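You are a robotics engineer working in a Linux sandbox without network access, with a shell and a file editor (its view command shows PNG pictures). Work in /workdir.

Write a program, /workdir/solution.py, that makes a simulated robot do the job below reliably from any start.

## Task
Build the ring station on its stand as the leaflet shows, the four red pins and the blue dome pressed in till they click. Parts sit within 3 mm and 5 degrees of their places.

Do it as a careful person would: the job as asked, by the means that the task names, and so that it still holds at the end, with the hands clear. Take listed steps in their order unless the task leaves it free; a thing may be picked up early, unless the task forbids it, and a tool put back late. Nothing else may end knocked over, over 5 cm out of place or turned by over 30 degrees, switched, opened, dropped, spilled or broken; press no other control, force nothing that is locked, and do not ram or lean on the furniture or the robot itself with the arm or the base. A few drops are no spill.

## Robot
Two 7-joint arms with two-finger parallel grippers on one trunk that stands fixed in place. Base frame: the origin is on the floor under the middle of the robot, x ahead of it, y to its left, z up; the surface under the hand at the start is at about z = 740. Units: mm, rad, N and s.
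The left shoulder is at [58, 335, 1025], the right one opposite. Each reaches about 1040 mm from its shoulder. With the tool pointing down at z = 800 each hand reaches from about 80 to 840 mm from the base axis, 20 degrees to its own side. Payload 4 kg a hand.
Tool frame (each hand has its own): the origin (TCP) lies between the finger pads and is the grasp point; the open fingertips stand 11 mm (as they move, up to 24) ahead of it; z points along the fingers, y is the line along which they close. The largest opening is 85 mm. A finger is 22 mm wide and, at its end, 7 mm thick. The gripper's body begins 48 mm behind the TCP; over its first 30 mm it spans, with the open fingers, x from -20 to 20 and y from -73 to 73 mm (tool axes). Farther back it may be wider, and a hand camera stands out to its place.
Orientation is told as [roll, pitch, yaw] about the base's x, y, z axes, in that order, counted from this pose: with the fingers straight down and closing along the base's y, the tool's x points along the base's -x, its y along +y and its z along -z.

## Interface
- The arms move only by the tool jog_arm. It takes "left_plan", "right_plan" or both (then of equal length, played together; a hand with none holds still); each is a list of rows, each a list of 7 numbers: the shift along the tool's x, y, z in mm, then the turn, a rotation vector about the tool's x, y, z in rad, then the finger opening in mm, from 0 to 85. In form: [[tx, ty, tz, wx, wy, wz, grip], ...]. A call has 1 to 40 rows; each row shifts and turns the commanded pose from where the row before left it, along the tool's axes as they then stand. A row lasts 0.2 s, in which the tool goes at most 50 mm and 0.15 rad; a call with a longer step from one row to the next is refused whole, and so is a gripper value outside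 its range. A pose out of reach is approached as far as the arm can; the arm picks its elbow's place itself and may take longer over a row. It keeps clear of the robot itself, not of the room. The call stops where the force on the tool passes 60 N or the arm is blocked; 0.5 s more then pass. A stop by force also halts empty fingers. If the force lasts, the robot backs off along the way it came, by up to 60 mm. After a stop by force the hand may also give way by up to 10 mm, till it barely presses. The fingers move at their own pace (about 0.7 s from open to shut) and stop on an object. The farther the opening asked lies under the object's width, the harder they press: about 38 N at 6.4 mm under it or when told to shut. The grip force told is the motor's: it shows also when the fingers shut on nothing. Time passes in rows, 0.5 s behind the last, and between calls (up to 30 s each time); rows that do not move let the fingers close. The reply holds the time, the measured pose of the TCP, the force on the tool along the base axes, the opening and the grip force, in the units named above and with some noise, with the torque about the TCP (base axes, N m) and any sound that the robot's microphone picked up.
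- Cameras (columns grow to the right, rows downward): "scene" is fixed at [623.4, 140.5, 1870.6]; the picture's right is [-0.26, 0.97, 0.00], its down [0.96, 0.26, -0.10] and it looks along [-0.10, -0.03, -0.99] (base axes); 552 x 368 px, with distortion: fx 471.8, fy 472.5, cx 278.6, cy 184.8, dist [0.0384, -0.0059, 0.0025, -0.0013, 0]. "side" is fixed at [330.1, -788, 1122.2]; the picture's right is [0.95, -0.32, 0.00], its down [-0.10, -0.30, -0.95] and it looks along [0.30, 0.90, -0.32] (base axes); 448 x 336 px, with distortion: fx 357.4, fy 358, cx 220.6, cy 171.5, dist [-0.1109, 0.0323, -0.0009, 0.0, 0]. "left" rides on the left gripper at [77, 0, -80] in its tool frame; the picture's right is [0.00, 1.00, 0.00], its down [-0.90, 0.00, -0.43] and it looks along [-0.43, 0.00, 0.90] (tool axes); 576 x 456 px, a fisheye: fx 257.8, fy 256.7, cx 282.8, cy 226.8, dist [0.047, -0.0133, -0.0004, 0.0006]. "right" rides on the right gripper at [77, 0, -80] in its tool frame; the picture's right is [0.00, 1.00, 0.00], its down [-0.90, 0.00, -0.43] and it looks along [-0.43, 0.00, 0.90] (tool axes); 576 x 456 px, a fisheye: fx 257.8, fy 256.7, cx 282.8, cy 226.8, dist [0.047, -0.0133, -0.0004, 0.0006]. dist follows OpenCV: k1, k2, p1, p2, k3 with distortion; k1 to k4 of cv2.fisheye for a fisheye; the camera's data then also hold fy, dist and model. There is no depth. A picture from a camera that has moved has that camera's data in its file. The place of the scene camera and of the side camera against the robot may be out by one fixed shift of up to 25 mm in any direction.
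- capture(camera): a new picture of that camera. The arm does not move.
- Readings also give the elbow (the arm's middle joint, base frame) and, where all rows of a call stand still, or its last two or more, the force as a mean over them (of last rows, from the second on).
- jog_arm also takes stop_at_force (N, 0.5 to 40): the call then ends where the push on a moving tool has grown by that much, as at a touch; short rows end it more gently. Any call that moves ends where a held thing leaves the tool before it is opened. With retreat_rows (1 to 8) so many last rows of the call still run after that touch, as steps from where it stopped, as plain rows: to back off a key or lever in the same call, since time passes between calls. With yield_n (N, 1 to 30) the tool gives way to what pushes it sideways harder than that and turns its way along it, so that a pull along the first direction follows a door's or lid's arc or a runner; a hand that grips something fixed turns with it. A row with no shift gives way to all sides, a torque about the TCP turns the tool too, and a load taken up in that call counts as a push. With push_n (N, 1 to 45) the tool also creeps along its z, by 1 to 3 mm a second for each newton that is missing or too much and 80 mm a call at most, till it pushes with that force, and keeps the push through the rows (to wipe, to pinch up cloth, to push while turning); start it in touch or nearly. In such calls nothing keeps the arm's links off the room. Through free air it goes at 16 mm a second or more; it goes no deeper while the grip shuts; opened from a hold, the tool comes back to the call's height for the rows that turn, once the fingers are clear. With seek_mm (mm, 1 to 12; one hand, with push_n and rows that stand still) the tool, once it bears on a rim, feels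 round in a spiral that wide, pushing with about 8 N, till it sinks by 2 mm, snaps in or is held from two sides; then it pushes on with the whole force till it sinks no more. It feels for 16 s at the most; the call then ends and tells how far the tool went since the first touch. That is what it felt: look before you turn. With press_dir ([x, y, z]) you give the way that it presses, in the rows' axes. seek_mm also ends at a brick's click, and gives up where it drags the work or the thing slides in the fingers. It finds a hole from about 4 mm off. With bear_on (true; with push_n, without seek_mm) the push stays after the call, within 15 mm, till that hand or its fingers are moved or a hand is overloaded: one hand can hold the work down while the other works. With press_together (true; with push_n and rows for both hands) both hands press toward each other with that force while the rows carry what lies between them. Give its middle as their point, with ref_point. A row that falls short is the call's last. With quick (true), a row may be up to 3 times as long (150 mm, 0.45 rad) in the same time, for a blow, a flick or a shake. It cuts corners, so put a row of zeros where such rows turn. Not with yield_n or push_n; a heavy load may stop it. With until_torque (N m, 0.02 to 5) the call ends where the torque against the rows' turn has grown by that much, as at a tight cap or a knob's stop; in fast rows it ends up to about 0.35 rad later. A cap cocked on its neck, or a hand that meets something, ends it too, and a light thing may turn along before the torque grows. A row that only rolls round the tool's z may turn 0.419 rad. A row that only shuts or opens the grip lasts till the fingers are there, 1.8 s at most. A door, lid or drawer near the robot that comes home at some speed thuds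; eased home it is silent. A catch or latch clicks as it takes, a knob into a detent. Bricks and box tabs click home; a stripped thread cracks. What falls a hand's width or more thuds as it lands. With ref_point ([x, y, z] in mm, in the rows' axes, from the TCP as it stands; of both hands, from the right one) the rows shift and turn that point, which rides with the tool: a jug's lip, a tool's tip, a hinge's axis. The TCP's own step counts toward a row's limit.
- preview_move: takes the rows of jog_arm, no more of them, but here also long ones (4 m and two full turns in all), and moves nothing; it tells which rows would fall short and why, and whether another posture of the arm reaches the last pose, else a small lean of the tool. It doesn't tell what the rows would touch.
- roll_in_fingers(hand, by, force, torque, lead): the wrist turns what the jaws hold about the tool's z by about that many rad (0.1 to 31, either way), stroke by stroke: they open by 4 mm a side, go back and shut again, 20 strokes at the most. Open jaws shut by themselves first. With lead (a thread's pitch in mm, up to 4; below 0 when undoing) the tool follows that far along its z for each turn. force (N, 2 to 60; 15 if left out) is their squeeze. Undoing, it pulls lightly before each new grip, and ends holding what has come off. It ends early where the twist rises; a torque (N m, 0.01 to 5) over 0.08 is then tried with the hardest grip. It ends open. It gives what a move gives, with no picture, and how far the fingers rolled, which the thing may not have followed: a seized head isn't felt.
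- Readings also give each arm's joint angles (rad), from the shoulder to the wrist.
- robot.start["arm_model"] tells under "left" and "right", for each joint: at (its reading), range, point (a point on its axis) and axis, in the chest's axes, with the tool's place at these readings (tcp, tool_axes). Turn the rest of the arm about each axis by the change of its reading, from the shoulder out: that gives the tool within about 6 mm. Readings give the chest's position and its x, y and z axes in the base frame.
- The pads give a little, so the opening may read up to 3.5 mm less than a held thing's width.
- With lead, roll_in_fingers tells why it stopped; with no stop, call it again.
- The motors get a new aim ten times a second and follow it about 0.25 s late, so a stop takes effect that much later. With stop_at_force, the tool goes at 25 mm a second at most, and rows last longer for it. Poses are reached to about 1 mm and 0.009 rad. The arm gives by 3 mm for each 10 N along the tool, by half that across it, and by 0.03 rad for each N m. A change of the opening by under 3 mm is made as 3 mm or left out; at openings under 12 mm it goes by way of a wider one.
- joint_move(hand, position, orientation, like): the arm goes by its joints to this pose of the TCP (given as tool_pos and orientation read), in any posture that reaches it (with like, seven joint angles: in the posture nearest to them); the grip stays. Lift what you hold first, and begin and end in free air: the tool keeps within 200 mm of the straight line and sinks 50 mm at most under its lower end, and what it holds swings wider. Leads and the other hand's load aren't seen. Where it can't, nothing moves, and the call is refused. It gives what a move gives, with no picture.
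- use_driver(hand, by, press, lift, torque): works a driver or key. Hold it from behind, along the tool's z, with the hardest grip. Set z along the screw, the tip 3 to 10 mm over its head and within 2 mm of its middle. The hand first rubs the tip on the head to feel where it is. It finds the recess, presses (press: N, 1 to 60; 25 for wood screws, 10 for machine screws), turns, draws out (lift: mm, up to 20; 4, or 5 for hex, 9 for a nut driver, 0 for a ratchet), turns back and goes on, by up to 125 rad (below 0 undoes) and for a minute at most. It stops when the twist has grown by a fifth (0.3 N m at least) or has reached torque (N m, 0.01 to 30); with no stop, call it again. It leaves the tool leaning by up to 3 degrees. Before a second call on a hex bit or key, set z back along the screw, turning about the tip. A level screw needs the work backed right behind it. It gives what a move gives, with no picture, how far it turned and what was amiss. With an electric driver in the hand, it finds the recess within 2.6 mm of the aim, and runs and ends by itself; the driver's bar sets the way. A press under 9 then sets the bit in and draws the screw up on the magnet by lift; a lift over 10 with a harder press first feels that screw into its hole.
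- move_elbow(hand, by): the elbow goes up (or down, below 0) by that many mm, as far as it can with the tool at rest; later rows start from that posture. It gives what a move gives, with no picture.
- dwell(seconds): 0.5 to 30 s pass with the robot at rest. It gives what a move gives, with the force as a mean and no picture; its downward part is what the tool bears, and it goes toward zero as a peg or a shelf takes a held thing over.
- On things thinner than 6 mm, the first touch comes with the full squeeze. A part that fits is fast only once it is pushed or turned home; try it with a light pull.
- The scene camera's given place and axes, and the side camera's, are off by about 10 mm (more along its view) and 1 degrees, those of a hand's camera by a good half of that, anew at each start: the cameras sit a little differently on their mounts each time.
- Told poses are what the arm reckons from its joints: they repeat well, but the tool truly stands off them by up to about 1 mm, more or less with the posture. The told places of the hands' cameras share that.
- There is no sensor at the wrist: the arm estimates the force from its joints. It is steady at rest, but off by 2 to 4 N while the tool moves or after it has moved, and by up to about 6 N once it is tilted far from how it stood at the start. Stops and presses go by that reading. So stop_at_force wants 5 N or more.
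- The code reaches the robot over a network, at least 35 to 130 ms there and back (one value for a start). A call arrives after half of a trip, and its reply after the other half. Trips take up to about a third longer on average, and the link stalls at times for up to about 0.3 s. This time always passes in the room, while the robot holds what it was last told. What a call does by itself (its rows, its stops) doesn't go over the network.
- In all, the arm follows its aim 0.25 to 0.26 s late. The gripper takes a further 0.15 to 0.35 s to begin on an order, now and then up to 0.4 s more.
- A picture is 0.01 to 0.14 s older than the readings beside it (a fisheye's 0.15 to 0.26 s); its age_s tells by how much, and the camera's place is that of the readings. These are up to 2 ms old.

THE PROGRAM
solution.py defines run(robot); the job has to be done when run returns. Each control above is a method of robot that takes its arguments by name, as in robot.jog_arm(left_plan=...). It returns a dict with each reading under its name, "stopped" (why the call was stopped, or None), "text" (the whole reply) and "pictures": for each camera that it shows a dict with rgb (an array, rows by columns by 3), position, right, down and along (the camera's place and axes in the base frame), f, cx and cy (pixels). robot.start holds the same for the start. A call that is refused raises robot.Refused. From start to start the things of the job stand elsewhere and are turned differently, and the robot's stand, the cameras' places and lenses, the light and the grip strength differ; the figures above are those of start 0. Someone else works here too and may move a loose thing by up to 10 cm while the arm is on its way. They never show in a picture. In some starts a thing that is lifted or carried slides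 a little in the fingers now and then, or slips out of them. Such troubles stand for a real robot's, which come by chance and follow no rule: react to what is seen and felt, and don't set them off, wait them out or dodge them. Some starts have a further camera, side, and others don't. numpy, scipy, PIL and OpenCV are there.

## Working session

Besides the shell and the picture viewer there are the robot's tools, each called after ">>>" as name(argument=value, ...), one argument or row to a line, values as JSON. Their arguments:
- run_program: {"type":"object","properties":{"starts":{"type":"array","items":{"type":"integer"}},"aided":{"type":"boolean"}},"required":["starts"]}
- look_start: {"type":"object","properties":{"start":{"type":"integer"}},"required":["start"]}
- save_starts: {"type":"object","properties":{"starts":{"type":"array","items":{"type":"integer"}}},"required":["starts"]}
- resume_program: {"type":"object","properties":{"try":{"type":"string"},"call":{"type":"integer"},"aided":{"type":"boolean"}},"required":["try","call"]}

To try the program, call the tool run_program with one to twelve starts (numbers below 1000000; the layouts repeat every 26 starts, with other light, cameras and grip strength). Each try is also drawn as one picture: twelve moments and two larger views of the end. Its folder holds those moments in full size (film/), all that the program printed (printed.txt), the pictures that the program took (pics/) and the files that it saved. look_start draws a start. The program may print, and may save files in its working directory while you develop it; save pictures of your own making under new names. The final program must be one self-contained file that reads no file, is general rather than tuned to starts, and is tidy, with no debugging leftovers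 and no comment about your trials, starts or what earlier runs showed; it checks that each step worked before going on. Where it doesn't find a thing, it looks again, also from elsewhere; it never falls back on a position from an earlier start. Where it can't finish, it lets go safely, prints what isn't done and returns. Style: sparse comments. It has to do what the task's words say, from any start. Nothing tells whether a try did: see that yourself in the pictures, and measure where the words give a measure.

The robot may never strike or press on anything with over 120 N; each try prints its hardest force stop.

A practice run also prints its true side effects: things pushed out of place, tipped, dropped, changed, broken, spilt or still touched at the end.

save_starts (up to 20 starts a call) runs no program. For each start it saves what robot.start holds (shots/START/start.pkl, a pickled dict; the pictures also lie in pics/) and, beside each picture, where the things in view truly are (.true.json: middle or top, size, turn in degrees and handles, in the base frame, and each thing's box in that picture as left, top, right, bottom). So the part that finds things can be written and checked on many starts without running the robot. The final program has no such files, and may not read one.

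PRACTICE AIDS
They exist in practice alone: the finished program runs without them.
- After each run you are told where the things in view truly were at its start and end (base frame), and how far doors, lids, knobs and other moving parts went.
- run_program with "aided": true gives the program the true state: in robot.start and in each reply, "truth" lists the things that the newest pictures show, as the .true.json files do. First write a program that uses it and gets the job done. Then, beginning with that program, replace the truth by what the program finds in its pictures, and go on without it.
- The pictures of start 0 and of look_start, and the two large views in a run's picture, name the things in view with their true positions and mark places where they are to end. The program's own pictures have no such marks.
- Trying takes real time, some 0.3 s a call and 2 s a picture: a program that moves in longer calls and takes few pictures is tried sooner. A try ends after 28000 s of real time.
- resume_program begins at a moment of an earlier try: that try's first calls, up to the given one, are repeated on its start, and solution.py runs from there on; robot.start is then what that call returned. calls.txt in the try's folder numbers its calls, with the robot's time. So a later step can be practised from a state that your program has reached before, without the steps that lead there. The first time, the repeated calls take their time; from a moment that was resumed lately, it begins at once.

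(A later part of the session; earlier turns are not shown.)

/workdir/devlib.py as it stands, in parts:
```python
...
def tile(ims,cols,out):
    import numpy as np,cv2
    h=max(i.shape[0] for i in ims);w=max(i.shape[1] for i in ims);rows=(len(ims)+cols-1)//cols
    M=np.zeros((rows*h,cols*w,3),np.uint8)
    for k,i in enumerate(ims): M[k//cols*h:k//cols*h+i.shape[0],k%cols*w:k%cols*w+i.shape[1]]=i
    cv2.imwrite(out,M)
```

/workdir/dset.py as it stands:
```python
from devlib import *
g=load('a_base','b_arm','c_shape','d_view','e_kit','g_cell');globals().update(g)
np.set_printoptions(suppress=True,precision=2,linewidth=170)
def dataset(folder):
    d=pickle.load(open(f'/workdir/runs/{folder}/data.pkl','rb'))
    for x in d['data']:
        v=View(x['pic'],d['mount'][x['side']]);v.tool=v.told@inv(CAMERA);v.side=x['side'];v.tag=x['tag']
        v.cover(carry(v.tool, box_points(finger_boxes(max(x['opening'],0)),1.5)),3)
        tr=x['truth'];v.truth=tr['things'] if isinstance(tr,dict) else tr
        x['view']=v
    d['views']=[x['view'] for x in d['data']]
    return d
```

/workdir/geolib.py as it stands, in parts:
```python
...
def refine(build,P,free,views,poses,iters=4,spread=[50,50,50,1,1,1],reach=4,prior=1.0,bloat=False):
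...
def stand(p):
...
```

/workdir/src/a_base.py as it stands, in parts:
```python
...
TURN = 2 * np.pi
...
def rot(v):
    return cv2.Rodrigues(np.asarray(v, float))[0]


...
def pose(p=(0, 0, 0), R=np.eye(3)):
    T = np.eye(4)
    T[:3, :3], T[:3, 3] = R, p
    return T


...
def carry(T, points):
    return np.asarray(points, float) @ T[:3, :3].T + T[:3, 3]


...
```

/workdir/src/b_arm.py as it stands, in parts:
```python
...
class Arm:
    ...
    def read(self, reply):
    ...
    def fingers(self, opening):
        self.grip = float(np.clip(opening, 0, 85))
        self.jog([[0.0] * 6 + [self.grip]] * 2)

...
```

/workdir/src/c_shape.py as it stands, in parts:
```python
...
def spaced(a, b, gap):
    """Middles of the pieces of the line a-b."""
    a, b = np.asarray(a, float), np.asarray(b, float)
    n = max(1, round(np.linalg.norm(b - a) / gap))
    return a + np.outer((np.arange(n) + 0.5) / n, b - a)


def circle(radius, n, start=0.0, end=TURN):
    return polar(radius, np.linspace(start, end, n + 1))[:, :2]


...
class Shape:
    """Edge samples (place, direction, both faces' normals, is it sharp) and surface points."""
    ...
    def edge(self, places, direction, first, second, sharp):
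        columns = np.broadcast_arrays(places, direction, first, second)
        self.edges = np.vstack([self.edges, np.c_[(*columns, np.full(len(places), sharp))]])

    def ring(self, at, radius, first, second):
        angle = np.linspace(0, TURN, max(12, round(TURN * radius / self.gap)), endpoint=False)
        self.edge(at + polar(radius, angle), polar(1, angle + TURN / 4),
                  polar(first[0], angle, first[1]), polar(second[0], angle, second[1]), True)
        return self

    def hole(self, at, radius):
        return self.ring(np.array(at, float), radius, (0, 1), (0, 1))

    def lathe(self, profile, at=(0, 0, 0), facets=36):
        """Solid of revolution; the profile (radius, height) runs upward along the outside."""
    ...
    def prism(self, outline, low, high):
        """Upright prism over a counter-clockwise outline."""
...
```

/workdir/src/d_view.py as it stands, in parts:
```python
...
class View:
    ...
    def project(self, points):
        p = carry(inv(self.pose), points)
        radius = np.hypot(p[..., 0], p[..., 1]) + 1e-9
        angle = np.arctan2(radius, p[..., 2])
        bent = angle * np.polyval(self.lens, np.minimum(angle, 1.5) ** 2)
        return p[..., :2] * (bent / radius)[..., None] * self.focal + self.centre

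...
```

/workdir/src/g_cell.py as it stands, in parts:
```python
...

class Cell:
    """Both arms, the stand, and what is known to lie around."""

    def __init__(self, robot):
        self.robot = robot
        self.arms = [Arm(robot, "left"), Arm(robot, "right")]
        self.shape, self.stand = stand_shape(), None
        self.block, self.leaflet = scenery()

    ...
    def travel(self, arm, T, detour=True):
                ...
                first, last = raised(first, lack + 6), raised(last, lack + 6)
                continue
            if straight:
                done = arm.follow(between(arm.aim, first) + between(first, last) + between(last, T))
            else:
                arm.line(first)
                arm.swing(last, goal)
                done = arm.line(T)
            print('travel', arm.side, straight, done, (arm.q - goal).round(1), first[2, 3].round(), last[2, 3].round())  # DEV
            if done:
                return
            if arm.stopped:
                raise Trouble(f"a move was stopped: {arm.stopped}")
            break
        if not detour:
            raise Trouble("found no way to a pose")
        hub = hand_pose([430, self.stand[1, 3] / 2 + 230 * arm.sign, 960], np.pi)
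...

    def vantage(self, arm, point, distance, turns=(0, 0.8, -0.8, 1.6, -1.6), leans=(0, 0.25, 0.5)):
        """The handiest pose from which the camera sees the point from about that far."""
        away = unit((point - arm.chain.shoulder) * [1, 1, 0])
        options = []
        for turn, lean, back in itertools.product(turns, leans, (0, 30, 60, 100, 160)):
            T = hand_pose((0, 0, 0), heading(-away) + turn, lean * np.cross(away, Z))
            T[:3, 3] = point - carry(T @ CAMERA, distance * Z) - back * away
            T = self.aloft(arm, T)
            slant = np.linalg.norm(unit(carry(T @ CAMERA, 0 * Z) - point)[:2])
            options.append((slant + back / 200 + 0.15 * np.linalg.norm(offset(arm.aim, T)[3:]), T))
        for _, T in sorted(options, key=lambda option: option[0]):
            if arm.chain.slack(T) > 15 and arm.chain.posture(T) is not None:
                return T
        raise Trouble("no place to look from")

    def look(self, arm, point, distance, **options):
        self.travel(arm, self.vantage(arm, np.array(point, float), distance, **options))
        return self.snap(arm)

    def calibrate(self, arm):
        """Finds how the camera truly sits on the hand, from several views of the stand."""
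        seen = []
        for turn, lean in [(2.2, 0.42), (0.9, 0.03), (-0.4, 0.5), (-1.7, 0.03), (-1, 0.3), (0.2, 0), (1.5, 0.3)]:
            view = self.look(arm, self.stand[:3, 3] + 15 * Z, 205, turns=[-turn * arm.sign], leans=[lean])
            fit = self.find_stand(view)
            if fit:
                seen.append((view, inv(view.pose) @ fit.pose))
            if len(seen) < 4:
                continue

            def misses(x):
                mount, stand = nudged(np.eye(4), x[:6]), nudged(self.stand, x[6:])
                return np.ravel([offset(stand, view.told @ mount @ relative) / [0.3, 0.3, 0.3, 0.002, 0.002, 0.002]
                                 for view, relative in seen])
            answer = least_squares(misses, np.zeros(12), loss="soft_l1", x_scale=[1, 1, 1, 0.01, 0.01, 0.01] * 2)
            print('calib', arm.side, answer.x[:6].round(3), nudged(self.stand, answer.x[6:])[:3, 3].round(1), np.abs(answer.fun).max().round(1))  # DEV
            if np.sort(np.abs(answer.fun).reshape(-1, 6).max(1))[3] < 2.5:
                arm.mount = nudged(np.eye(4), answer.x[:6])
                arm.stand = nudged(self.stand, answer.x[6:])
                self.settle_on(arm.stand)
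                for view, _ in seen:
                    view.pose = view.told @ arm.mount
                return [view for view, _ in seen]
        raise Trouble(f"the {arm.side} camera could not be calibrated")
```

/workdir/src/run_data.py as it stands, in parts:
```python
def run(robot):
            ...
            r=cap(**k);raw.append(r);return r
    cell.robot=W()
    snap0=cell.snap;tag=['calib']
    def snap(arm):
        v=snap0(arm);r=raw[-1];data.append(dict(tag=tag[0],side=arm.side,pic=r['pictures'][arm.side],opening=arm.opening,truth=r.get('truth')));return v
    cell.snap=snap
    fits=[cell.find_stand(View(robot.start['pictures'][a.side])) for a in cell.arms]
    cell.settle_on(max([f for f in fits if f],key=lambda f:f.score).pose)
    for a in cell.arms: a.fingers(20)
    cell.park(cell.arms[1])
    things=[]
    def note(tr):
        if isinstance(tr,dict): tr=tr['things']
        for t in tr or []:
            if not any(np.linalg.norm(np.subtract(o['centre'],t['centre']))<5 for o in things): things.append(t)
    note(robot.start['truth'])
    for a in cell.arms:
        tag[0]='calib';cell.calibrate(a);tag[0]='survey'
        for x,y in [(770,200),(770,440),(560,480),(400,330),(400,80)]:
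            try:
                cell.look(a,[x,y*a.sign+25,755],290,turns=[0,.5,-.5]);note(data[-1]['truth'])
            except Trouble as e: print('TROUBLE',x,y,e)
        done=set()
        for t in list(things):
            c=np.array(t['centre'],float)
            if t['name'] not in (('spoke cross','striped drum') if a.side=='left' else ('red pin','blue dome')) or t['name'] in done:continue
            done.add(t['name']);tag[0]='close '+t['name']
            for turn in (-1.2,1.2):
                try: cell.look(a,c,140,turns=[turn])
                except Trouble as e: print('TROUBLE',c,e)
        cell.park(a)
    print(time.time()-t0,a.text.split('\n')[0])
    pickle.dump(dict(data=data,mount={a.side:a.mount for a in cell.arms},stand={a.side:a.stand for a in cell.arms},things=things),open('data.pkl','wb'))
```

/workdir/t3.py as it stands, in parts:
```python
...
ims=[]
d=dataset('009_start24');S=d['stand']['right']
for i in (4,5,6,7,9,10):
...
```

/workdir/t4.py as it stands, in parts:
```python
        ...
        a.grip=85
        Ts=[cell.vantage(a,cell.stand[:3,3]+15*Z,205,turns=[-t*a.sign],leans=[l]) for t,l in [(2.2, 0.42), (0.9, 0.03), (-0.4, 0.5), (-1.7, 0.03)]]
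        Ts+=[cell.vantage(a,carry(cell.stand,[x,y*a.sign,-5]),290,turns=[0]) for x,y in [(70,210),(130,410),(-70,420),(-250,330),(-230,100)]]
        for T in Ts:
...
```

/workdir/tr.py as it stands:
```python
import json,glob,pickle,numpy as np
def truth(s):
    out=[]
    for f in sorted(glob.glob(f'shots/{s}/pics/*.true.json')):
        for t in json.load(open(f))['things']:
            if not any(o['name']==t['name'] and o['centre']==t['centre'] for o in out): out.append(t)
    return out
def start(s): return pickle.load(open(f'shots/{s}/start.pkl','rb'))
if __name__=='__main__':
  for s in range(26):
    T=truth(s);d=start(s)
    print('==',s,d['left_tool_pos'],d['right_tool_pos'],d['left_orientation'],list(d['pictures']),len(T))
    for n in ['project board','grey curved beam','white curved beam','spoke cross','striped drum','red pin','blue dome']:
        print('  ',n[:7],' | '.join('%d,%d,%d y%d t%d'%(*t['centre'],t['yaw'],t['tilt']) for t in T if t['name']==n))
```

View /workdir/v/m.png

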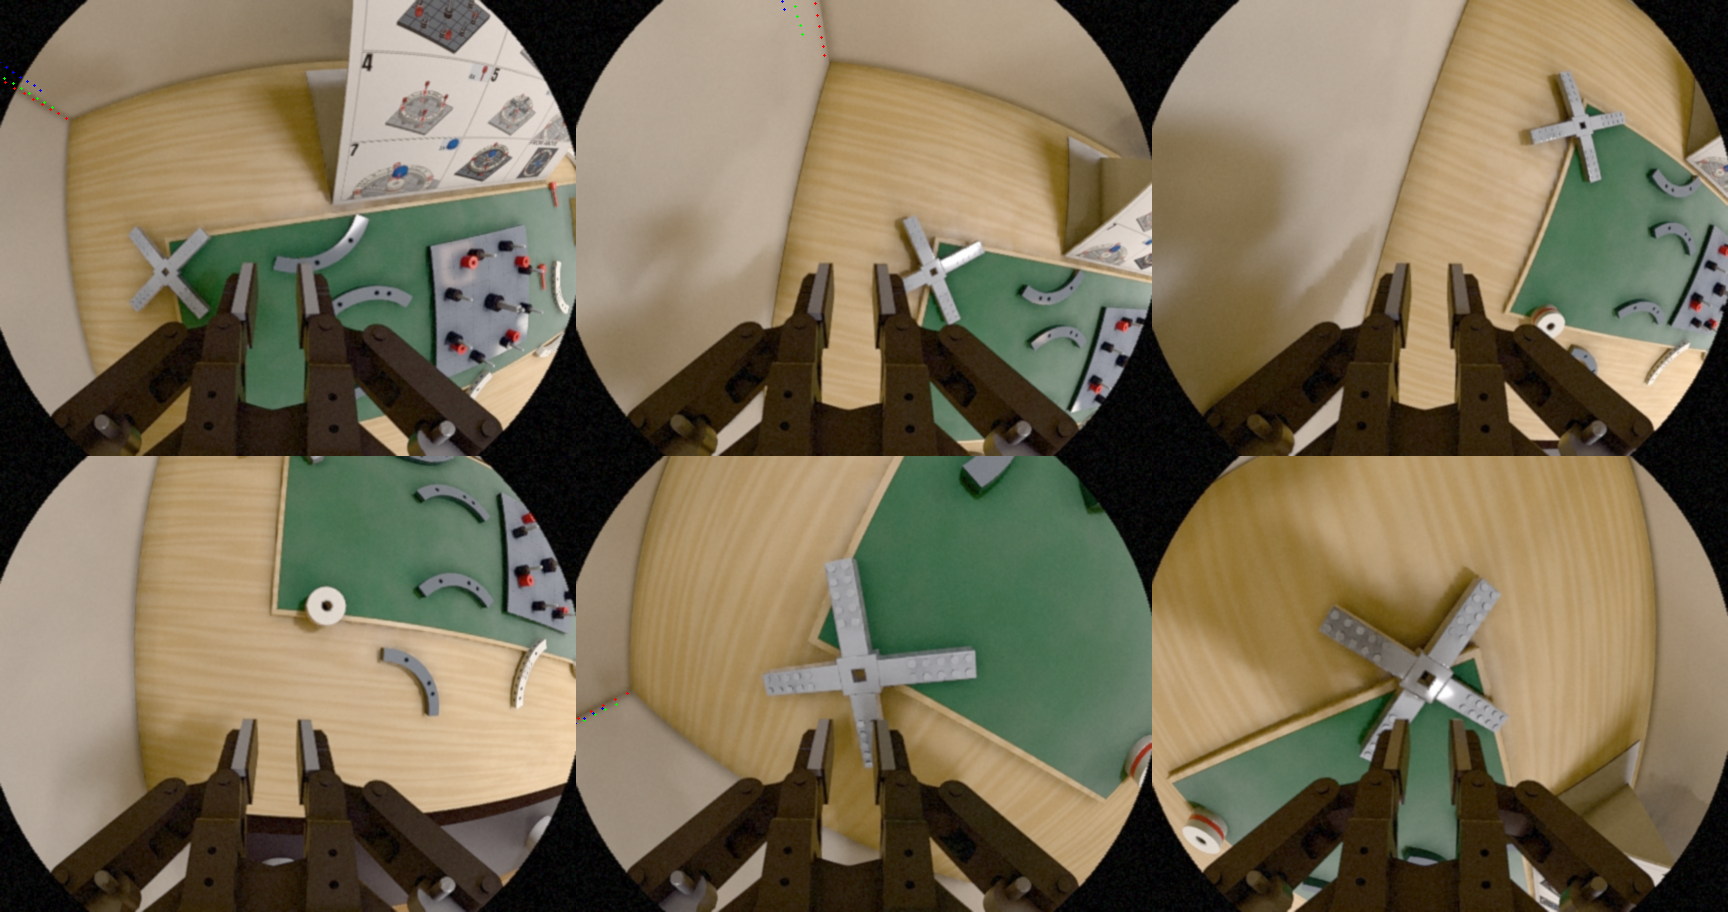

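```bash
cd /workdir; python - <<'EOF'
s=open('src/g_cell.py').read()
s=s.replace("turns=(0, 0.8, -0.8, 1.6, -1.6), leans=(0, 0.25, 0.5)):","turns=(0, 0.8, -0.8, 1.6, -1.6), sway=0.0):")
s=s.replace("itertools.product(turns, leans, (0, 30, 60, 100, 160))","itertools.product(turns, (0, 0.2, 0.4), (0, 30, 60, 100, 160))")
s=s.replace("lean * np.cross(away, Z))","lean * np.cross(away, Z) + sway * away)")
s=s.replace('''        for turn, lean in [(2.2, 0.42), (0.9, 0.03), (-0.4, 0.5), (-1.7, 0.03), (-1, 0.3), (0.2, 0), (1.5, 0.3)]:
            view = self.look(arm, self.stand[:3, 3] + 15 * Z, 205, turns=[-turn * arm.sign], leans=[lean])
''','''        for turn, sway in CALIBRATION_POSES:
            view = self.look(arm, self.stand[:3, 3] + 15 * Z, 205, turns=[turn * arm.sign], sway=sway * arm.sign)
''')
s=s.replace('''class Cell:''','''CALIBRATION_POSES = [(-2.1, 0.1), (-0.8, 0.4), (0.5, -0.35), (1.8, 0), (1, 0.2), (0, -0.2), (-1.3, 0)]
SURVEY_POINTS = [(70, 210), (130, 410), (-70, 420), (-250, 330), (-230, 100)]


class Cell:''')
open('src/g_cell.py','w').write(s)
s=open('t4.py').read()
s=s.replace("turns=[-t*a.sign],leans=[l]) for t,l in [(2.2, 0.42), (0.9, 0.03), (-0.4, 0.5), (-1.7, 0.03)]]","turns=[t*a.sign],sway=l*a.sign) for t,l in CALIBRATION_POSES[:4]]").replace("[(70,210),(130,410),(-70,420),(-250,330),(-230,100)]","SURVEY_POINTS")
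open('t4.py','w').write(s)
EOF
python t4.py
```

```text
left [639.9  -53.08 876.88] [555.57 -87.13 940.58] [0.63 0.93 0.   0.96 0.13 1.06 1.98]
left [620.6  -73.75 879.89] [ 595.02 -158.57  946.83] [0.83 0.87 0.   1.22 0.66 0.87 0.14]
left [669.04   0.76 878.92] [733.2   38.44 961.34] [ 0.31  0.86  0.    1.23 -0.6   0.83  0.12]
left [659.13 -28.08 879.01] [671.03  52.99 953.94] [ 0.53  0.93  0.    0.95 -0.01  1.07 -1.77]
left [717.48 166.55 942.72] [ 756.    156.67 1046.39] [ 0.24  0.69  0.    1.28 -0.01  0.77  0.01]
left [776.67 359.13 942.72] [ 816.41  360.44 1046.39] [-0.04  0.78  0.    1.09 -0.01  0.86  0.01]
left [576.71 368.33 942.72] [ 616.39  370.85 1046.39] [-0.08  0.36  0.    1.86 -0.01  0.52  0.03]
left [434.01 278.32 944.25] [ 492.9   269.35 1037.95] [ 0.13  0.16  0.    2.07 -0.01  0.71  0.02]
left [421.86  65.72 942.72] [ 453.77   41.99 1046.39] [ 0.62  0.22  0.    2.07 -0.01  0.45  0.03]
right [659.18 -33.99 880.11] [592.72  16.88 953.07] [0.5  1.03 0.   0.72 0.1  1.41 2.01]
right [624.   -19.84 879.89] [609.31  67.53 946.83] [0.73 0.77 0.   1.42 0.72 0.8  0.03]
right [662.68 -99.86 878.92] [ 721.59 -145.31  961.34] [ 0.16  0.76  0.    1.43 -0.67  0.76  0.23]
right [675.34 -61.24 881.62] [ 691.04 -136.62  961.62] [ 0.41  1.03  0.    0.7  -0.    1.41 -1.77]
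right [ 716.81 -262.87  942.72] [ 756.34 -258.54 1046.39] [ 0.1   0.65  0.    1.35 -0.01  0.74  0.02]
right [ 777.02 -455.64  942.72] [ 816.24 -462.22 1046.39] [-0.18  0.81  0.    1.04 -0.01  0.89  0.01]
right [ 577.43 -463.66  942.72] [ 616.03 -473.23 1046.39] [-0.26  0.39  0.    1.81 -0.01  0.54  0.03]
right [ 434.05 -381.36  944.25] [ 493.17 -388.65 1037.95] [-0.14  0.16  0.    2.07 -0.01  0.71  0.03]
right [ 419.26 -161.43  942.72] [ 455.09 -144.18 1046.39] [ 0.43  0.11  0.    2.21 -0.02  0.42  0.04]
```

View /workdir/v/m.png

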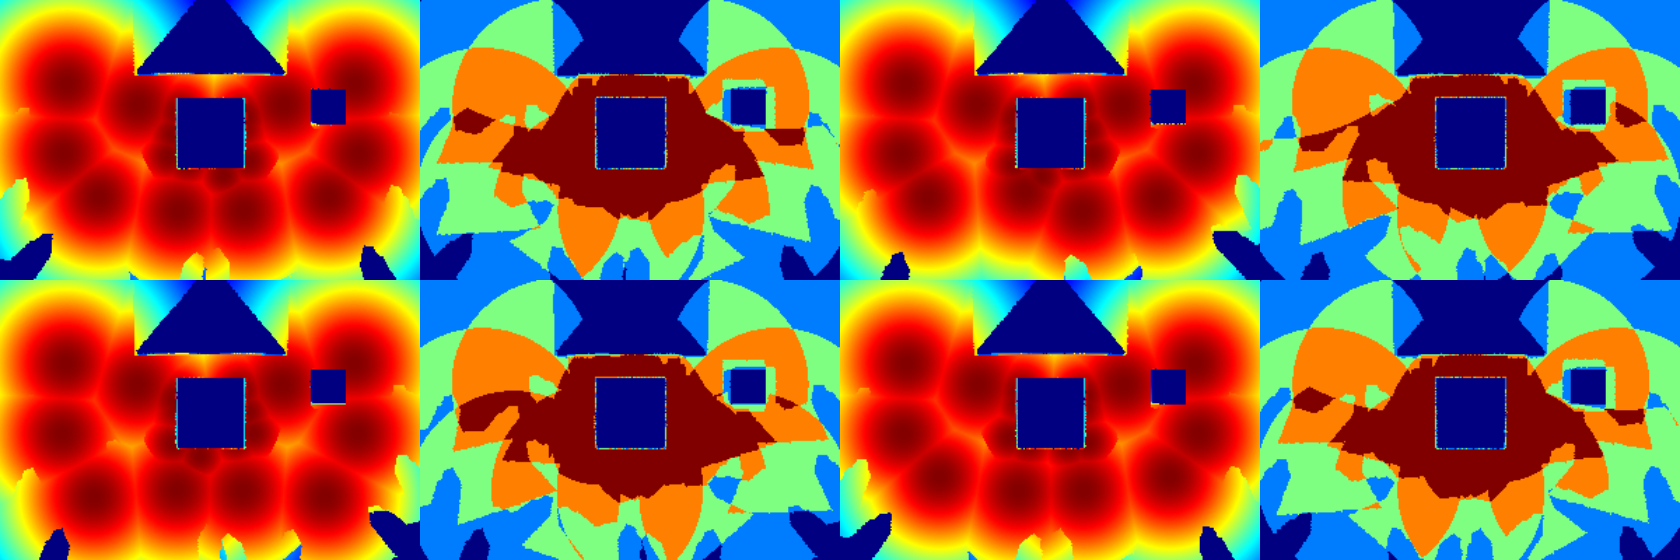

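```bash
cd /workdir; python - <<'EOF'
s=open('src/run_data.py').read()
s=s.replace("    for a in cell.arms: a.fingers(20)\n","")
s=s.replace("[(770,200),(770,440),(560,480),(400,330),(400,80)]","SURVEY_POINTS").replace("cell.look(a,[x,y*a.sign+25,755],290,turns=[0,.5,-.5])","cell.look(a,carry(cell.stand,[x,y*a.sign,-5]),290,turns=[0])")
s=s.replace("('spoke cross','striped drum') if a.side=='left' else ('red pin','blue dome')","('spoke cross','striped drum','grey curved beam') if a.side=='left' else ('red pin','blue dome','white curved beam')")
s=s.replace("for turn in (-1.2,1.2):","for turn in (-.7,.7):")
open('src/run_data.py','w').write(s)
s=open('src/g_cell.py').read()
s=s.replace("            print('travel',","            if not done: print('travel',")
open('src/g_cell.py','w').write(s)
EOF
cat src/a_base.py src/b_arm.py src/c_shape.py src/d_view.py src/e_kit.py src/g_cell.py src/run_data.py > solution.py
```

```text
(no output)
```

>>> run_program(
  starts=[2,4,8,13,18,21,23],
  aided=true,
)

```text
start 2: the program ran to its end; ended at 181 s after 99 calls; force stops 0; side effects: none; picture: runs/012_start2/film.png
truly, at the start (base frame, mm): grey curved beam middle [468.0, 25.0, 753.0], turned -101.0 degrees; white curved beam middle [516.0, -166.0, 756.0], turned 118.0 degrees; grey curved beam middle [489.0, 432.0, 755.0], turned -72.0 degrees; white curved beam middle [604.0, -214.0, 756.0], turned -78.0 degrees; grey curved beam middle [667.0, 241.0, 755.0], turned -89.0 degrees; white curved beam middle [667.0, -143.0, 756.0], turned -89.0 degrees; grey curved beam middle [592.0, 394.0, 755.0], turned 61.0 degrees; white curved beam middle [834.0, -340.0, 747.0], turned 80.0 degrees; spoke cross middle [745.0, 393.0, 756.0],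 turned -176.0 degrees; striped drum middle [467.0, 293.0, 759.0], turned -114.0 degrees; red pin middle [497.0, -78.0, 756.0], turned 18.0 degrees; red pin middle [495.0, -274.0, 756.0], turned 71.0 degrees; red pin middle [627.0, -358.0, 756.0], turned 63.0 degrees; red pin middle [677.0, -352.0, 756.0], turned 114.0 degrees; blue dome middle [494.0, -328.0, 760.0], turned -147.0 degrees; ring stand middle [623.0, 50.0, 788.0], turned -90.0 degrees
truly, at the end (base frame, mm): grey curved beam middle [468.0, 25.0, 753.0], turned -101.0 degrees; white curved beam middle [516.0, -166.0, 756.0], turned 118.0 degrees; grey curved beam middle [489.0, 432.0, 755.0], turned -72.0 degrees; white curved beam middle [604.0, -214.0, 756.0], turned -78.0 degrees; grey curved beam middle [667.0, 241.0, 755.0], turned -89.0 degrees; white curved beam middle [667.0, -143.0, 756.0], turned -89.0 degrees; grey curved beam middle [592.0, 394.0, 755.0], turned 61.0 degrees; white curved beam middle [834.0, -340.0, 747.0], turned 80.0 degrees; spoke cross middle [745.0, 393.0, 756.0], turned -176.0 degrees; striped drum middle [467.0, 293.0, 759.0], turned -114.0 degrees; red pin middle [497.0, -78.0, 756.0], turned 18.0 degrees; red pin middle [495.0, -274.0, 756.0], turned 71.0 degrees; red pin middle [627.0, -358.0, 756.0], turned 63.0 degrees; red pin middle [677.0, -352.0, 756.0], turned 114.0 degrees; blue dome middle [494.0, -328.0, 760.0], turned -147.0 degrees
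calib left [-3.069 -0.465  7.539 -0.008  0.001  0.004] [623.6  49.9 761.1] 0.8
calib right [ 2.043 -3.865  5.392 -0.004  0.001 -0.001] [623.6  50.5 761.3] 0.3
88.90070819854736 t: 181.3

start 4: the program ran to its end; ended at 184 s after 99 calls; force stops 0; side effects: none; picture: runs/012_start4/film.png
truly, at the start (base frame, mm): grey curved beam middle [537.0, 298.0, 755.0], turned 40.0 degrees; white curved beam middle [430.0, 121.0, 747.0], turned 85.0 degrees; grey curved beam middle [518.0, 166.0, 752.0], turned 89.0 degrees; white curved beam middle [628.0, -334.0, 754.0], turned 21.0 degrees; grey curved beam middle [717.0, 291.0, 755.0], turned -89.0 degrees; white curved beam middle [793.0, -125.0, 756.0], turned -101.0 degrees; grey curved beam middle [781.0, 293.0, 755.0], turned -93.0 degrees; white curved beam middle [868.0, -248.0, 753.0], turned -3.0 degrees; spoke cross middle [776.0, 485.0, 756.0], turned 63.0 degrees; striped drum middle [519.0, 394.0, 759.0], turned -84.0 degrees; red pin middle [674.0, -130.0, 756.0], turned 92.0 degrees; red pin middle [746.0, -356.0, 747.0], turned -176.0 degrees; red pin middle [628.0, -142.0, 756.0], turned 49.0 degrees; red pin middle [504.0, -122.0, 747.0], turned -177.0 degrees; blue dome middle [570.0, -167.0, 760.0], turned 44.0 degrees; ring stand middle [673.0, 100.0, 788.0], turned -90.0 degrees
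truly, at the end (base frame, mm): grey curved beam middle [537.0, 298.0, 755.0], turned 40.0 degrees; white curved beam middle [430.0, 121.0, 747.0], turned 85.0 degrees; grey curved beam middle [518.0, 166.0, 752.0], turned 89.0 degrees; white curved beam middle [628.0, -334.0, 754.0], turned 21.0 degrees; grey curved beam middle [717.0, 291.0, 755.0], turned -89.0 degrees; white curved beam middle [793.0, -125.0, 756.0], turned -101.0 degrees; grey curved beam middle [781.0, 293.0, 755.0], turned -93.0 degrees; white curved beam middle [868.0, -248.0, 753.0], turned -3.0 degrees; spoke cross middle [776.0, 485.0, 756.0], turned 63.0 degrees; striped drum middle [519.0, 394.0, 759.0], turned -84.0 degrees; red pin middle [674.0, -130.0, 756.0], turned 92.0 degrees; red pin middle [746.0, -356.0, 747.0], turned -176.0 degrees; red pin middle [628.0, -142.0, 756.0], turned 49.0 degrees; red pin middle [504.0, -122.0, 747.0], turned -177.0 degrees; blue dome middle [570.0, -167.0, 760.0], turned 44.0 degrees
calib left [-7.325  4.24   1.87   0.003  0.003 -0.004] [673.2  98.5 760.9] 1.5
calib right [-8.719  6.216  2.276 -0.009  0.004 -0.014] [673.3 100.  761.9] 1.0
99.01994228363037 t: 183.6

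start 8: the program ran to its end; ended at 180 s after 99 calls; force stops 0; side effects: none; picture: runs/012_start8/film.png
truly, at the start (base frame, mm): grey curved beam middle [464.0, 198.0, 746.0], turned -37.0 degrees; white curved beam middle [570.0, -270.0, 756.0], turned -136.0 degrees; grey curved beam middle [653.0, 294.0, 755.0], turned -92.0 degrees; white curved beam middle [653.0, -90.0, 756.0], turned -92.0 degrees; grey curved beam middle [520.0, 450.0, 754.0], turned -114.0 degrees; white curved beam middle [717.0, -93.0, 756.0], turned -89.0 degrees; grey curved beam middle [781.0, 294.0, 755.0], turned -93.0 degrees; white curved beam middle [852.0, -253.0, 753.0], turned -135.0 degrees; spoke cross middle [655.0, 495.0, 756.0], turned -180.0 degrees; striped drum middle [514.0, 348.0, 758.0], turned -163.0 degrees; red pin middle [768.0, -75.0, 756.0], turned 141.0 degrees; red pin middle [504.0, -78.0, 747.0], turned -154.0 degrees; red pin middle [671.0, -340.0, 747.0], turned -36.0 degrees; red pin middle [837.0, -163.0, 747.0], turned -3.0 degrees; blue dome middle [751.0, -348.0, 751.0], turned -154.0 degrees; ring stand middle [673.0, 100.0, 788.0], turned -90.0 degrees
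truly, at the end (base frame, mm): grey curved beam middle [464.0, 198.0, 746.0], turned -37.0 degrees; white curved beam middle [570.0, -270.0, 756.0], turned -136.0 degrees; grey curved beam middle [653.0, 294.0, 755.0], turned -92.0 degrees; white curved beam middle [653.0, -90.0, 756.0], turned -92.0 degrees; grey curved beam middle [520.0, 450.0, 754.0], turned -114.0 degrees; white curved beam middle [717.0, -93.0, 756.0], turned -89.0 degrees; grey curved beam middle [781.0, 294.0, 755.0], turned -93.0 degrees; white curved beam middle [852.0, -253.0, 753.0], turned -135.0 degrees; spoke cross middle [655.0, 495.0, 756.0], turned -180.0 degrees; striped drum middle [514.0, 348.0, 758.0], turned -163.0 degrees; red pin middle [768.0, -75.0, 756.0], turned 141.0 degrees; red pin middle [504.0, -78.0, 747.0], turned -154.0 degrees; red pin middle [671.0, -340.0, 747.0], turned -36.0 degrees; red pin middle [837.0, -163.0, 747.0], turned -3.0 degrees; blue dome middle [751.0, -348.0, 751.0], turned -154.0 degrees
calib left [ 5.694 -0.785  5.938  0.002 -0.     0.001] [672.8 100.7 760.5] 1.6
calib right [  1.267   1.565 -14.283  -0.004  -0.005  -0.005] [673.1  99.5 761.3] 0.4
94.24676704406738 t: 179.9

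start 13: the program ran to its end; ended at 189 s after 99 calls; force stops 0; side effects: none; picture: runs/012_start13/film.png
truly, at the start (base frame, mm): grey curved beam middle [561.0, 233.0, 755.0], turned 101.0 degrees; white curved beam middle [469.0, -26.0, 753.0], turned 91.0 degrees; grey curved beam middle [397.0, 213.0, 746.0], turned -154.0 degrees; white curved beam middle [674.0, -150.0, 756.0], turned 43.0 degrees; grey curved beam middle [398.0, 369.0, 746.0], turned 139.0 degrees; white curved beam middle [814.0, -282.0, 753.0], turned 174.0 degrees; grey curved beam middle [789.0, 311.0, 754.0], turned -11.0 degrees; white curved beam middle [598.0, -298.0, 756.0], turned -53.0 degrees; spoke cross middle [676.0, 526.0, 752.0], turned -162.0 degrees; striped drum middle [663.0, 348.0, 762.0], turned 58.0 degrees; red pin middle [497.0, -110.0, 756.0], turned -42.0 degrees; red pin middle [486.0, -326.0, 756.0], turned -47.0 degrees; red pin middle [519.0, -362.0, 756.0], turned -98.0 degrees; red pin middle [676.0, -365.0, 756.0], turned 98.0 degrees; blue dome middle [613.0, -440.0, 751.0], turned 153.0 degrees; project board middle [628.0, 50.0, 762.0], turned -90.0 degrees
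truly, at the end (base frame, mm): grey curved beam middle [561.0, 233.0, 755.0], turned 101.0 degrees; white curved beam middle [469.0, -26.0, 753.0], turned 91.0 degrees; grey curved beam middle [397.0, 213.0, 746.0], turned -154.0 degrees; white curved beam middle [674.0, -150.0, 756.0], turned 43.0 degrees; grey curved beam middle [398.0, 369.0, 746.0], turned 139.0 degrees; white curved beam middle [814.0, -282.0, 753.0], turned 174.0 degrees; grey curved beam middle [789.0, 311.0, 754.0], turned -11.0 degrees; white curved beam middle [598.0, -298.0, 756.0], turned -53.0 degrees; spoke cross middle [676.0, 526.0, 752.0], turned -162.0 degrees; striped drum middle [663.0, 348.0, 762.0], turned 58.0 degrees; red pin middle [497.0, -110.0, 756.0], turned -42.0 degrees; red pin middle [486.0, -326.0, 756.0], turned -47.0 degrees; red pin middle [519.0, -362.0, 756.0], turned -98.0 degrees; red pin middle [676.0, -365.0, 756.0], turned 98.0 degrees; blue dome middle [613.0, -440.0, 751.0], turned 153.0 degrees
calib left [ 5.534  4.455  2.068  0.001 -0.004  0.013] [622.4  49.6 761.7] 0.5
calib right [ -5.108  -3.776 -12.781  -0.008   0.002   0.004] [623.8  50.2 761.4] 1.0
91.69733738899231 t: 188.9

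start 18: the program ran to its end; ended at 179 s after 101 calls; force stops 0; side effects: none; picture: runs/012_start18/film.png
truly, at the start (base frame, mm): grey curved beam middle [468.0, 301.0, 752.0], turned 86.0 degrees; white curved beam middle [474.0, -247.0, 756.0], turned 32.0 degrees; grey curved beam middle [494.0, 24.0, 755.0], turned 92.0 degrees; white curved beam middle [603.0, -190.0, 756.0], turned -92.0 degrees; grey curved beam middle [667.0, 191.0, 755.0], turned -89.0 degrees; white curved beam middle [737.0, -221.0, 756.0], turned 93.0 degrees; grey curved beam middle [731.0, 193.0, 755.0], turned -93.0 degrees; white curved beam middle [907.0, -343.0, 747.0], turned 125.0 degrees; spoke cross middle [723.0, 356.0, 756.0], turned 80.0 degrees; striped drum middle [526.0, 167.0, 762.0], turned 170.0 degrees; red pin middle [761.0, 19.0, 756.0], turned 116.0 degrees; red pin middle [638.0, -299.0, 756.0], turned 167.0 degrees; red pin middle [485.0, -350.0, 756.0], turned -32.0 degrees; red pin middle [611.0, -354.0, 756.0], turned 97.0 degrees; blue dome middle [731.0, -462.0, 751.0], turned 3.0 degrees; project board middle [628.0, 0.0, 762.0], turned -90.0 degrees
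truly, at the end (base frame, mm): grey curved beam middle [468.0, 301.0, 752.0], turned 86.0 degrees; white curved beam middle [474.0, -247.0, 756.0], turned 32.0 degrees; grey curved beam middle [494.0, 24.0, 755.0], turned 92.0 degrees; white curved beam middle [603.0, -190.0, 756.0], turned -92.0 degrees; grey curved beam middle [667.0, 191.0, 755.0], turned -89.0 degrees; white curved beam middle [737.0, -221.0, 756.0], turned 93.0 degrees; grey curved beam middle [731.0, 193.0, 755.0], turned -93.0 degrees; white curved beam middle [907.0, -343.0, 747.0], turned 125.0 degrees; spoke cross middle [723.0, 356.0, 756.0], turned 80.0 degrees; striped drum middle [526.0, 167.0, 762.0], turned 170.0 degrees; red pin middle [761.0, 19.0, 756.0], turned 116.0 degrees; red pin middle [638.0, -299.0, 756.0], turned 167.0 degrees; red pin middle [485.0, -350.0, 756.0], turned -32.0 degrees; red pin middle [611.0, -354.0, 756.0], turned 97.0 degrees; blue dome middle [731.0, -462.0, 751.0], turned 3.0 degrees
calib left [-1.872  9.411  5.988 -0.001 -0.007  0.009] [622.1   0.5 760.9] 1.0
calib right [-0.512 -1.503  7.525  0.001  0.004  0.003] [623.2  -1.1 762.1] 1.1
90.31917905807495 t: 178.9

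start 21: the program ran to its end; ended at 174 s after 97 calls; force stops 0; side effects: none; picture: runs/012_start21/film.png
truly, at the start (base frame, mm): grey curved beam middle [577.0, 190.0, 755.0], turned 132.0 degrees; white curved beam middle [539.0, -245.0, 756.0], turned -87.0 degrees; grey curved beam middle [380.0, 90.0, 746.0], turned -36.0 degrees; white curved beam middle [464.0, -88.0, 753.0], turned -107.0 degrees; grey curved beam middle [667.0, 141.0, 755.0], turned -89.0 degrees; white curved beam middle [694.0, -541.0, 747.0], turned 19.0 degrees; grey curved beam middle [731.0, 143.0, 755.0], turned -93.0 degrees; white curved beam middle [697.0, -217.0, 756.0], turned 46.0 degrees; spoke cross middle [750.0, 365.0, 756.0], turned -122.0 degrees; striped drum middle [508.0, 354.0, 762.0], turned -168.0 degrees; red pin middle [512.0, -373.0, 756.0], turned 172.0 degrees; red pin middle [475.0, -236.0, 751.0], turned -150.0 degrees; red pin middle [595.0, -321.0, 756.0], turned 118.0 degrees; blue dome middle [624.0, -437.0, 760.0], turned 141.0 degrees; project board middle [628.0, -50.0, 762.0], turned -90.0 degrees; ring stand middle [623.0, -50.0, 788.0], turned -90.0 degrees
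truly, at the end (base frame, mm): grey curved beam middle [577.0, 190.0, 755.0], turned 132.0 degrees; white curved beam middle [539.0, -245.0, 756.0], turned -87.0 degrees; grey curved beam middle [380.0, 90.0, 746.0], turned -36.0 degrees; white curved beam middle [464.0, -88.0, 753.0], turned -107.0 degrees; grey curved beam middle [667.0, 141.0, 755.0], turned -89.0 degrees; white curved beam middle [694.0, -541.0, 747.0], turned 19.0 degrees; grey curved beam middle [731.0, 143.0, 755.0], turned -93.0 degrees; white curved beam middle [697.0, -217.0, 756.0], turned 46.0 degrees; spoke cross middle [750.0, 365.0, 756.0], turned -122.0 degrees; striped drum middle [508.0, 354.0, 762.0], turned -168.0 degrees; red pin middle [512.0, -373.0, 756.0], turned 172.0 degrees; red pin middle [475.0, -236.0, 751.0], turned -150.0 degrees; red pin middle [595.0, -321.0, 756.0], turned 118.0 degrees; red pin middle [758.0, -385.0, 756.0], turned 175.0 degrees; blue dome middle [624.0, -437.0, 760.0], turned 141.0 degrees
calib left [-2.973  5.79  -3.799  0.005  0.004  0.008] [622.2 -50.6 761.4] 1.0
calib right [-1.091 -0.858  5.233 -0.005 -0.002 -0.005] [623.5 -49.9 761.5] 0.5
88.15286946296692 t: 173.9

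start 23: the program ran to its end; ended at 174 s after 99 calls; force stops 0; side effects: none; picture: runs/012_start23/film.png
truly, at the start (base frame, mm): grey curved beam middle [477.0, 105.0, 751.0], turned -172.0 degrees; white curved beam middle [589.0, -95.0, 756.0], turned -87.0 degrees; grey curved beam middle [825.0, 459.0, 755.0], turned -107.0 degrees; white curved beam middle [702.0, -138.0, 756.0], turned -95.0 degrees; grey curved beam middle [704.0, 314.0, 755.0], turned 74.0 degrees; white curved beam middle [502.0, -4.0, 752.0], turned 55.0 degrees; grey curved beam middle [781.0, 294.0, 755.0], turned -93.0 degrees; white curved beam middle [781.0, -90.0, 756.0], turned -93.0 degrees; spoke cross middle [668.0, 490.0, 756.0], turned 20.0 degrees; striped drum middle [467.0, 237.0, 753.0], turned 73.0 degrees; red pin middle [669.0, -293.0, 756.0], turned -130.0 degrees; red pin middle [764.0, -315.0, 753.0], turned -118.0 degrees; red pin middle [749.0, -333.0, 750.0], turned -93.0 degrees; red pin middle [815.0, 26.0, 756.0], turned 103.0 degrees; blue dome middle [585.0, -265.0, 760.0], turned 171.0 degrees; ring stand middle [673.0, 100.0, 788.0], turned -90.0 degrees
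truly, at the end (base frame, mm): grey curved beam middle [477.0, 105.0, 751.0], turned -172.0 degrees; white curved beam middle [589.0, -95.0, 756.0], turned -87.0 degrees; grey curved beam middle [825.0, 459.0, 755.0], turned -107.0 degrees; white curved beam middle [702.0, -138.0, 756.0], turned -95.0 degrees; grey curved beam middle [704.0, 314.0, 755.0], turned 74.0 degrees; white curved beam middle [502.0, -4.0, 752.0], turned 55.0 degrees; grey curved beam middle [781.0, 294.0, 755.0], turned -93.0 degrees; white curved beam middle [781.0, -90.0, 756.0], turned -93.0 degrees; spoke cross middle [669.0, 428.0, 756.0], turned 22.0 degrees; striped drum middle [467.0, 237.0, 753.0], turned 73.0 degrees; red pin middle [669.0, -293.0, 756.0], turned -130.0 degrees; red pin middle [764.0, -315.0, 753.0], turned -118.0 degrees; red pin middle [749.0, -333.0, 750.0], turned -93.0 degrees; red pin middle [815.0, 26.0, 756.0], turned 103.0 degrees; blue dome middle [585.0, -265.0, 760.0], turned 171.0 degrees
calib left [-0.156 -1.691  3.519  0.006  0.003  0.005] [674.6  98.5 761.4] 0.7
calib right [  2.487   0.445 -11.715  -0.007  -0.004   0.001] [672.7 100.1 761.5] 1.0
95.22921705245972 t: 174.0
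```

```bash
cd /workdir; cat > t5.py <<'EOF'
from dset import *
ims=[]
for name,w,s in (('spoke cross',150,3),('striped drum',150,3)):
  for f in ('012_start2','012_start13'):
    d=dataset(f)
    for v in d['views']:
        if v.tag=='close '+name:
            c=[t for t in v.truth if t['name']==name][0]['centre'];p=v.project(np.array(c,float)).astype(int)
            im=d['data'][d['views'].index(v)]['pic']['rgb'][p[1]-w//2:p[1]+w//2,p[0]-w//2:p[0]+w//2,::-1]
            ims.append(cv2.resize(np.uint8(255*(im/255)**.7),None,fx=s,fy=s,interpolation=cv2.INTER_CUBIC))
tile(ims,4,'v/m.png')
print([t for t in d['things'] if t['name'][0] in 'sbr'][:4])
EOF
python t5.py
```

```text
[{'name': 'spoke cross', 'centre': [676.0, 526.0, 752.0], 'size': [136.0, 136.0, 14.0], 'yaw': -162.0, 'tilt': 4, 'foot_top_z': [739.0, 766.0]}, {'name': 'striped drum', 'centre': [663.0, 348.0, 762.0], 'size': [40.0, 40.0, 26.0], 'yaw': 58.0, 'tilt': 0, 'foot_top_z': [749.0, 775.0]}, {'name': 'red pin', 'centre': [497.0, -110.0, 756.0], 'size': [14.0, 14.0, 46.0], 'yaw': -42.0, 'tilt': 90, 'foot_top_z': [748.0, 764.0]}, {'name': 'red pin', 'centre': [486.0, -326.0, 756.0], 'size': [14.0, 14.0, 46.0], 'yaw': -47.0, 'tilt': 90, 'foot_top_z': [748.0, 764.0]}]
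```

View /workdir/v/m.png

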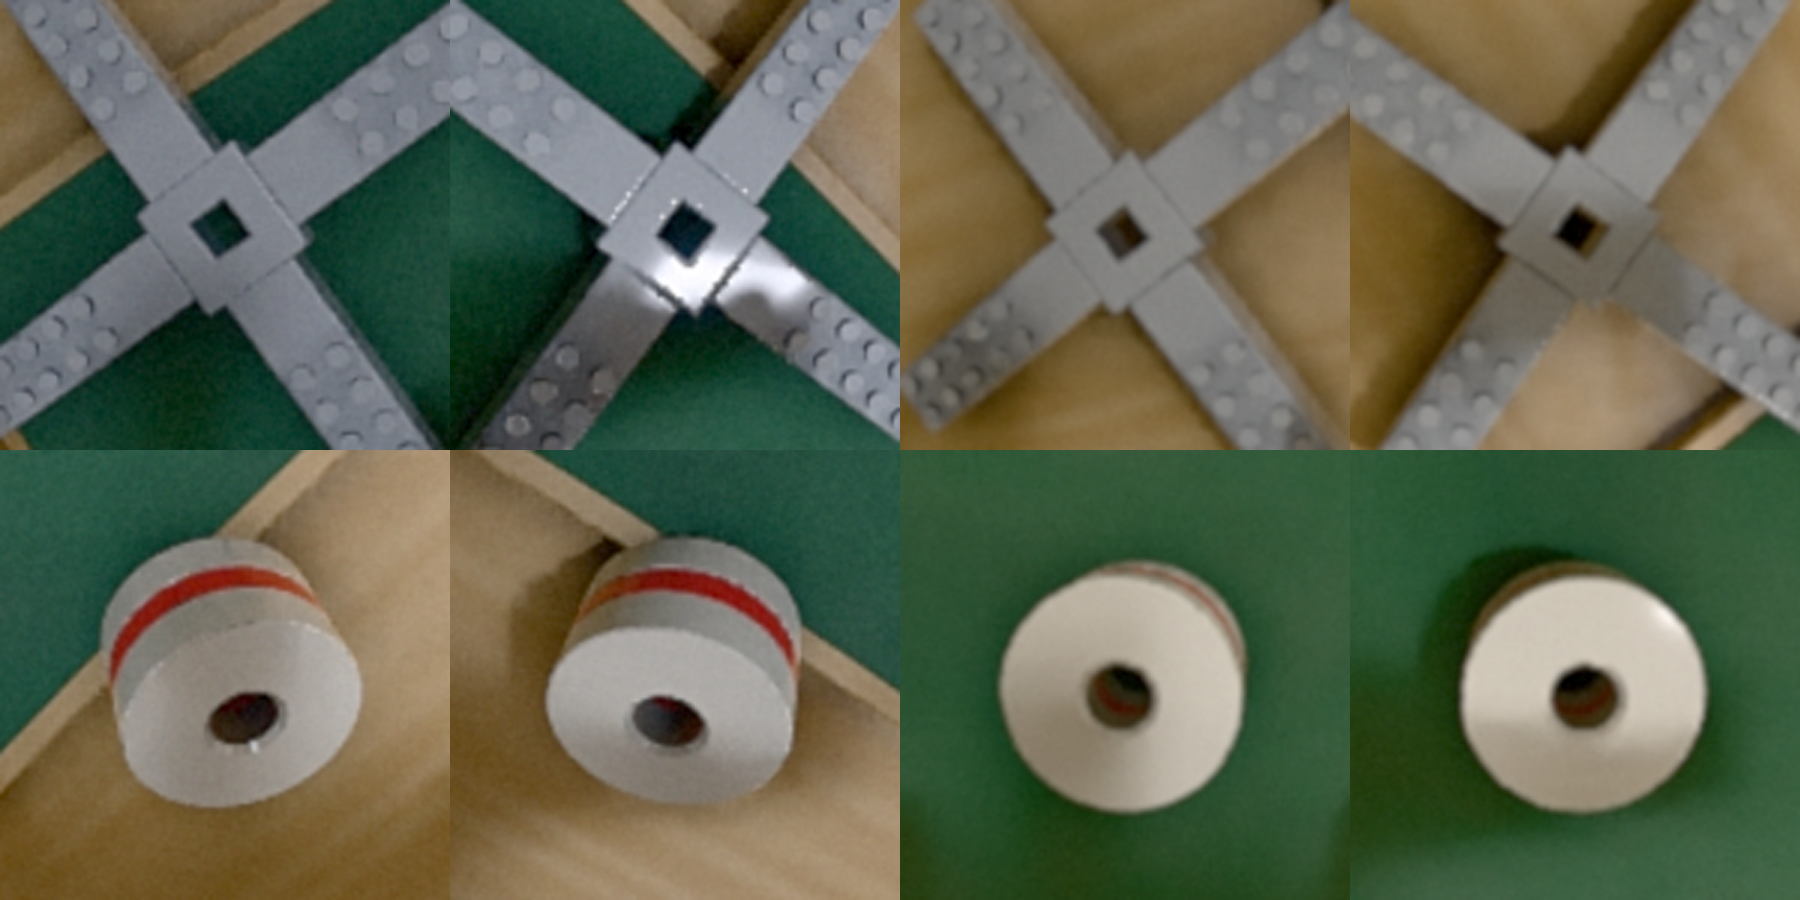

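```bash
cd /workdir; cat > t6.py <<'EOF'
from dset import *
import geolib
F=['012_start%d'%k for k in (2,4,8,13,18,21,23)]+['009_start7','009_start24','009_start5']
D=[dataset(f) for f in F]
def cross(p):
    h,w,L=p['hub'],p['w'],p['L']
    arm = np.array([[h, -h, 0], [h, -w, 0], [L, -w, 0], [L, w, 0], [h, w, 0]])
    s = Shape().prism(np.vstack([arm @ rot(a * Z).T for a in QUARTERS])[:, :2], 0, p['H'])
    for turn in (rot(a * Z) for a in QUARTERS):
        s.edge(spaced([p['q'], -4, p['H']], [p['q'], 4, p['H']], 1) @ turn.T, turn @ Y, Z, Z, True)
    return s
def drum(p):
    s=Shape(1.5).lathe([(0, 0), (p['r'], 0), (p['r'], p['H']), (0, p['H'])], facets=48).hole(p['H'] * Z, p['q'])
    for k in 'ab': s.ring(p[k]*Z,p['r'],(1,0),(1,0))
    return s
def dome(p):
    cap = circle(1, 11, 0, TURN / 4) * [p['r'], p['c']] + [0, p['H'] - p['c']]
    return Shape(1.5).lathe([(0, 0), (p['r'], 0), *cap], facets=48)
def pin(p):
    return Shape(1.2).lathe([(0, -p['L']), (p['t'], -p['L']), (p['s'], 2.6 - p['L']), (p['s'], 0),(p['r'], 0), (p['r'], p['H']), (0, p['H'])])
for name,build,P,h in (('spoke cross',cross,dict(hub=12.,w=7.9,L=68.,H=12.8,q=4.3),7),('striped drum',drum,dict(r=20.,H=25.6,q=6.,a=9.6,b=16.),12.8),('blue dome',dome,dict(r=15.8,c=11.4,H=22.6),11.3),('red pin',pin,dict(L=33.,t=1.3,s=2.5,r=7.,H=13.),0)):
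    V=[];T=[]
    for d in D:
        vs=[v for v in d['views'] if v.tag=='close '+name]
        t=[t for t in vs[0].truth if t['name']==name];t=min(t,key=lambda t:np.linalg.norm(vs[0].project(np.array(t['centre'],float))-vs[0].centre))
        if t['tilt'] not in(0,90):continue
        if name=='red pin':
            fs=[Fit(vs,build(P),pose(t['centre'],rot(a*Z)@rot(np.pi/2*Y))@pose([0,0,10]),[3,3,1,.1,.1,.3],(8,5,3)) for a in np.arange(16)*TURN/16]
            G=max(fs,key=lambda f:f.score).pose
        else: G=Fit(vs,build(P),pose(np.array(t['centre'])-h*Z,rot(np.radians(t['yaw'])*Z)),[3,3,2,.03,.03,.05]).pose
        V.append(vs);T.append(G)
    print(name);geolib.refine(build,P,list(P),V,T,4,[3,3,3,.1,.1,.1]);print(np.array([t[2,3] for t in T]))
EOF
python t6.py
```

```text
spoke cross
scores [0.88 0.88 0.82 0.87 0.87 0.76 0.85 0.84 0.86]
{'hub': (11.93, 0.03), 'w': (8.04, 0.01), 'L': (67.93, 0.04), 'H': (11.92, 0.13), 'q': (4.2, 0.03)}
[749.89 749.11 749.   749.22 749.34 750.43 749.42 749.13 749.61]
striped drum
scores [0.86 0.87 0.8  0.81 0.85 0.86]
{'r': (20.09, 0.02), 'H': (24.05, 0.29), 'q': (5.63, 0.04), 'a': (9.47, 0.3), 'b': (16.72, 0.31)}
[750.62 749.99 749.83 740.84 749.47 749.67]
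blue domeTraceback (most recent call last):
  File "/workdir/t6.py", line 32, in <module>
    print(name);geolib.refine(build,P,list(P),V,T,4,[3,3,3,.1,.1,.1]);print(np.array([t[2,3] for t in T]))
                ~~~~~~~~~~~~~^^^^^^^^^^^^^^^^^^^^^^^^^^^^^^^^^^^^^^^^
  File "/workdir/geolib.py", line 24, in refine
    A=np.vstack(AA);w=np.concatenate(ww);r=np.concatenate(rr)
    return _nx.concatenate(arrs, 0, dtype=dtype, casting=casting)
           ~~~~~~~~~~~~~~~^^^^^^^^^^^^^^^^^^^^^^^^^^^^^^^^^^^^^^^
ValueError: need at least one array to concatenate
```

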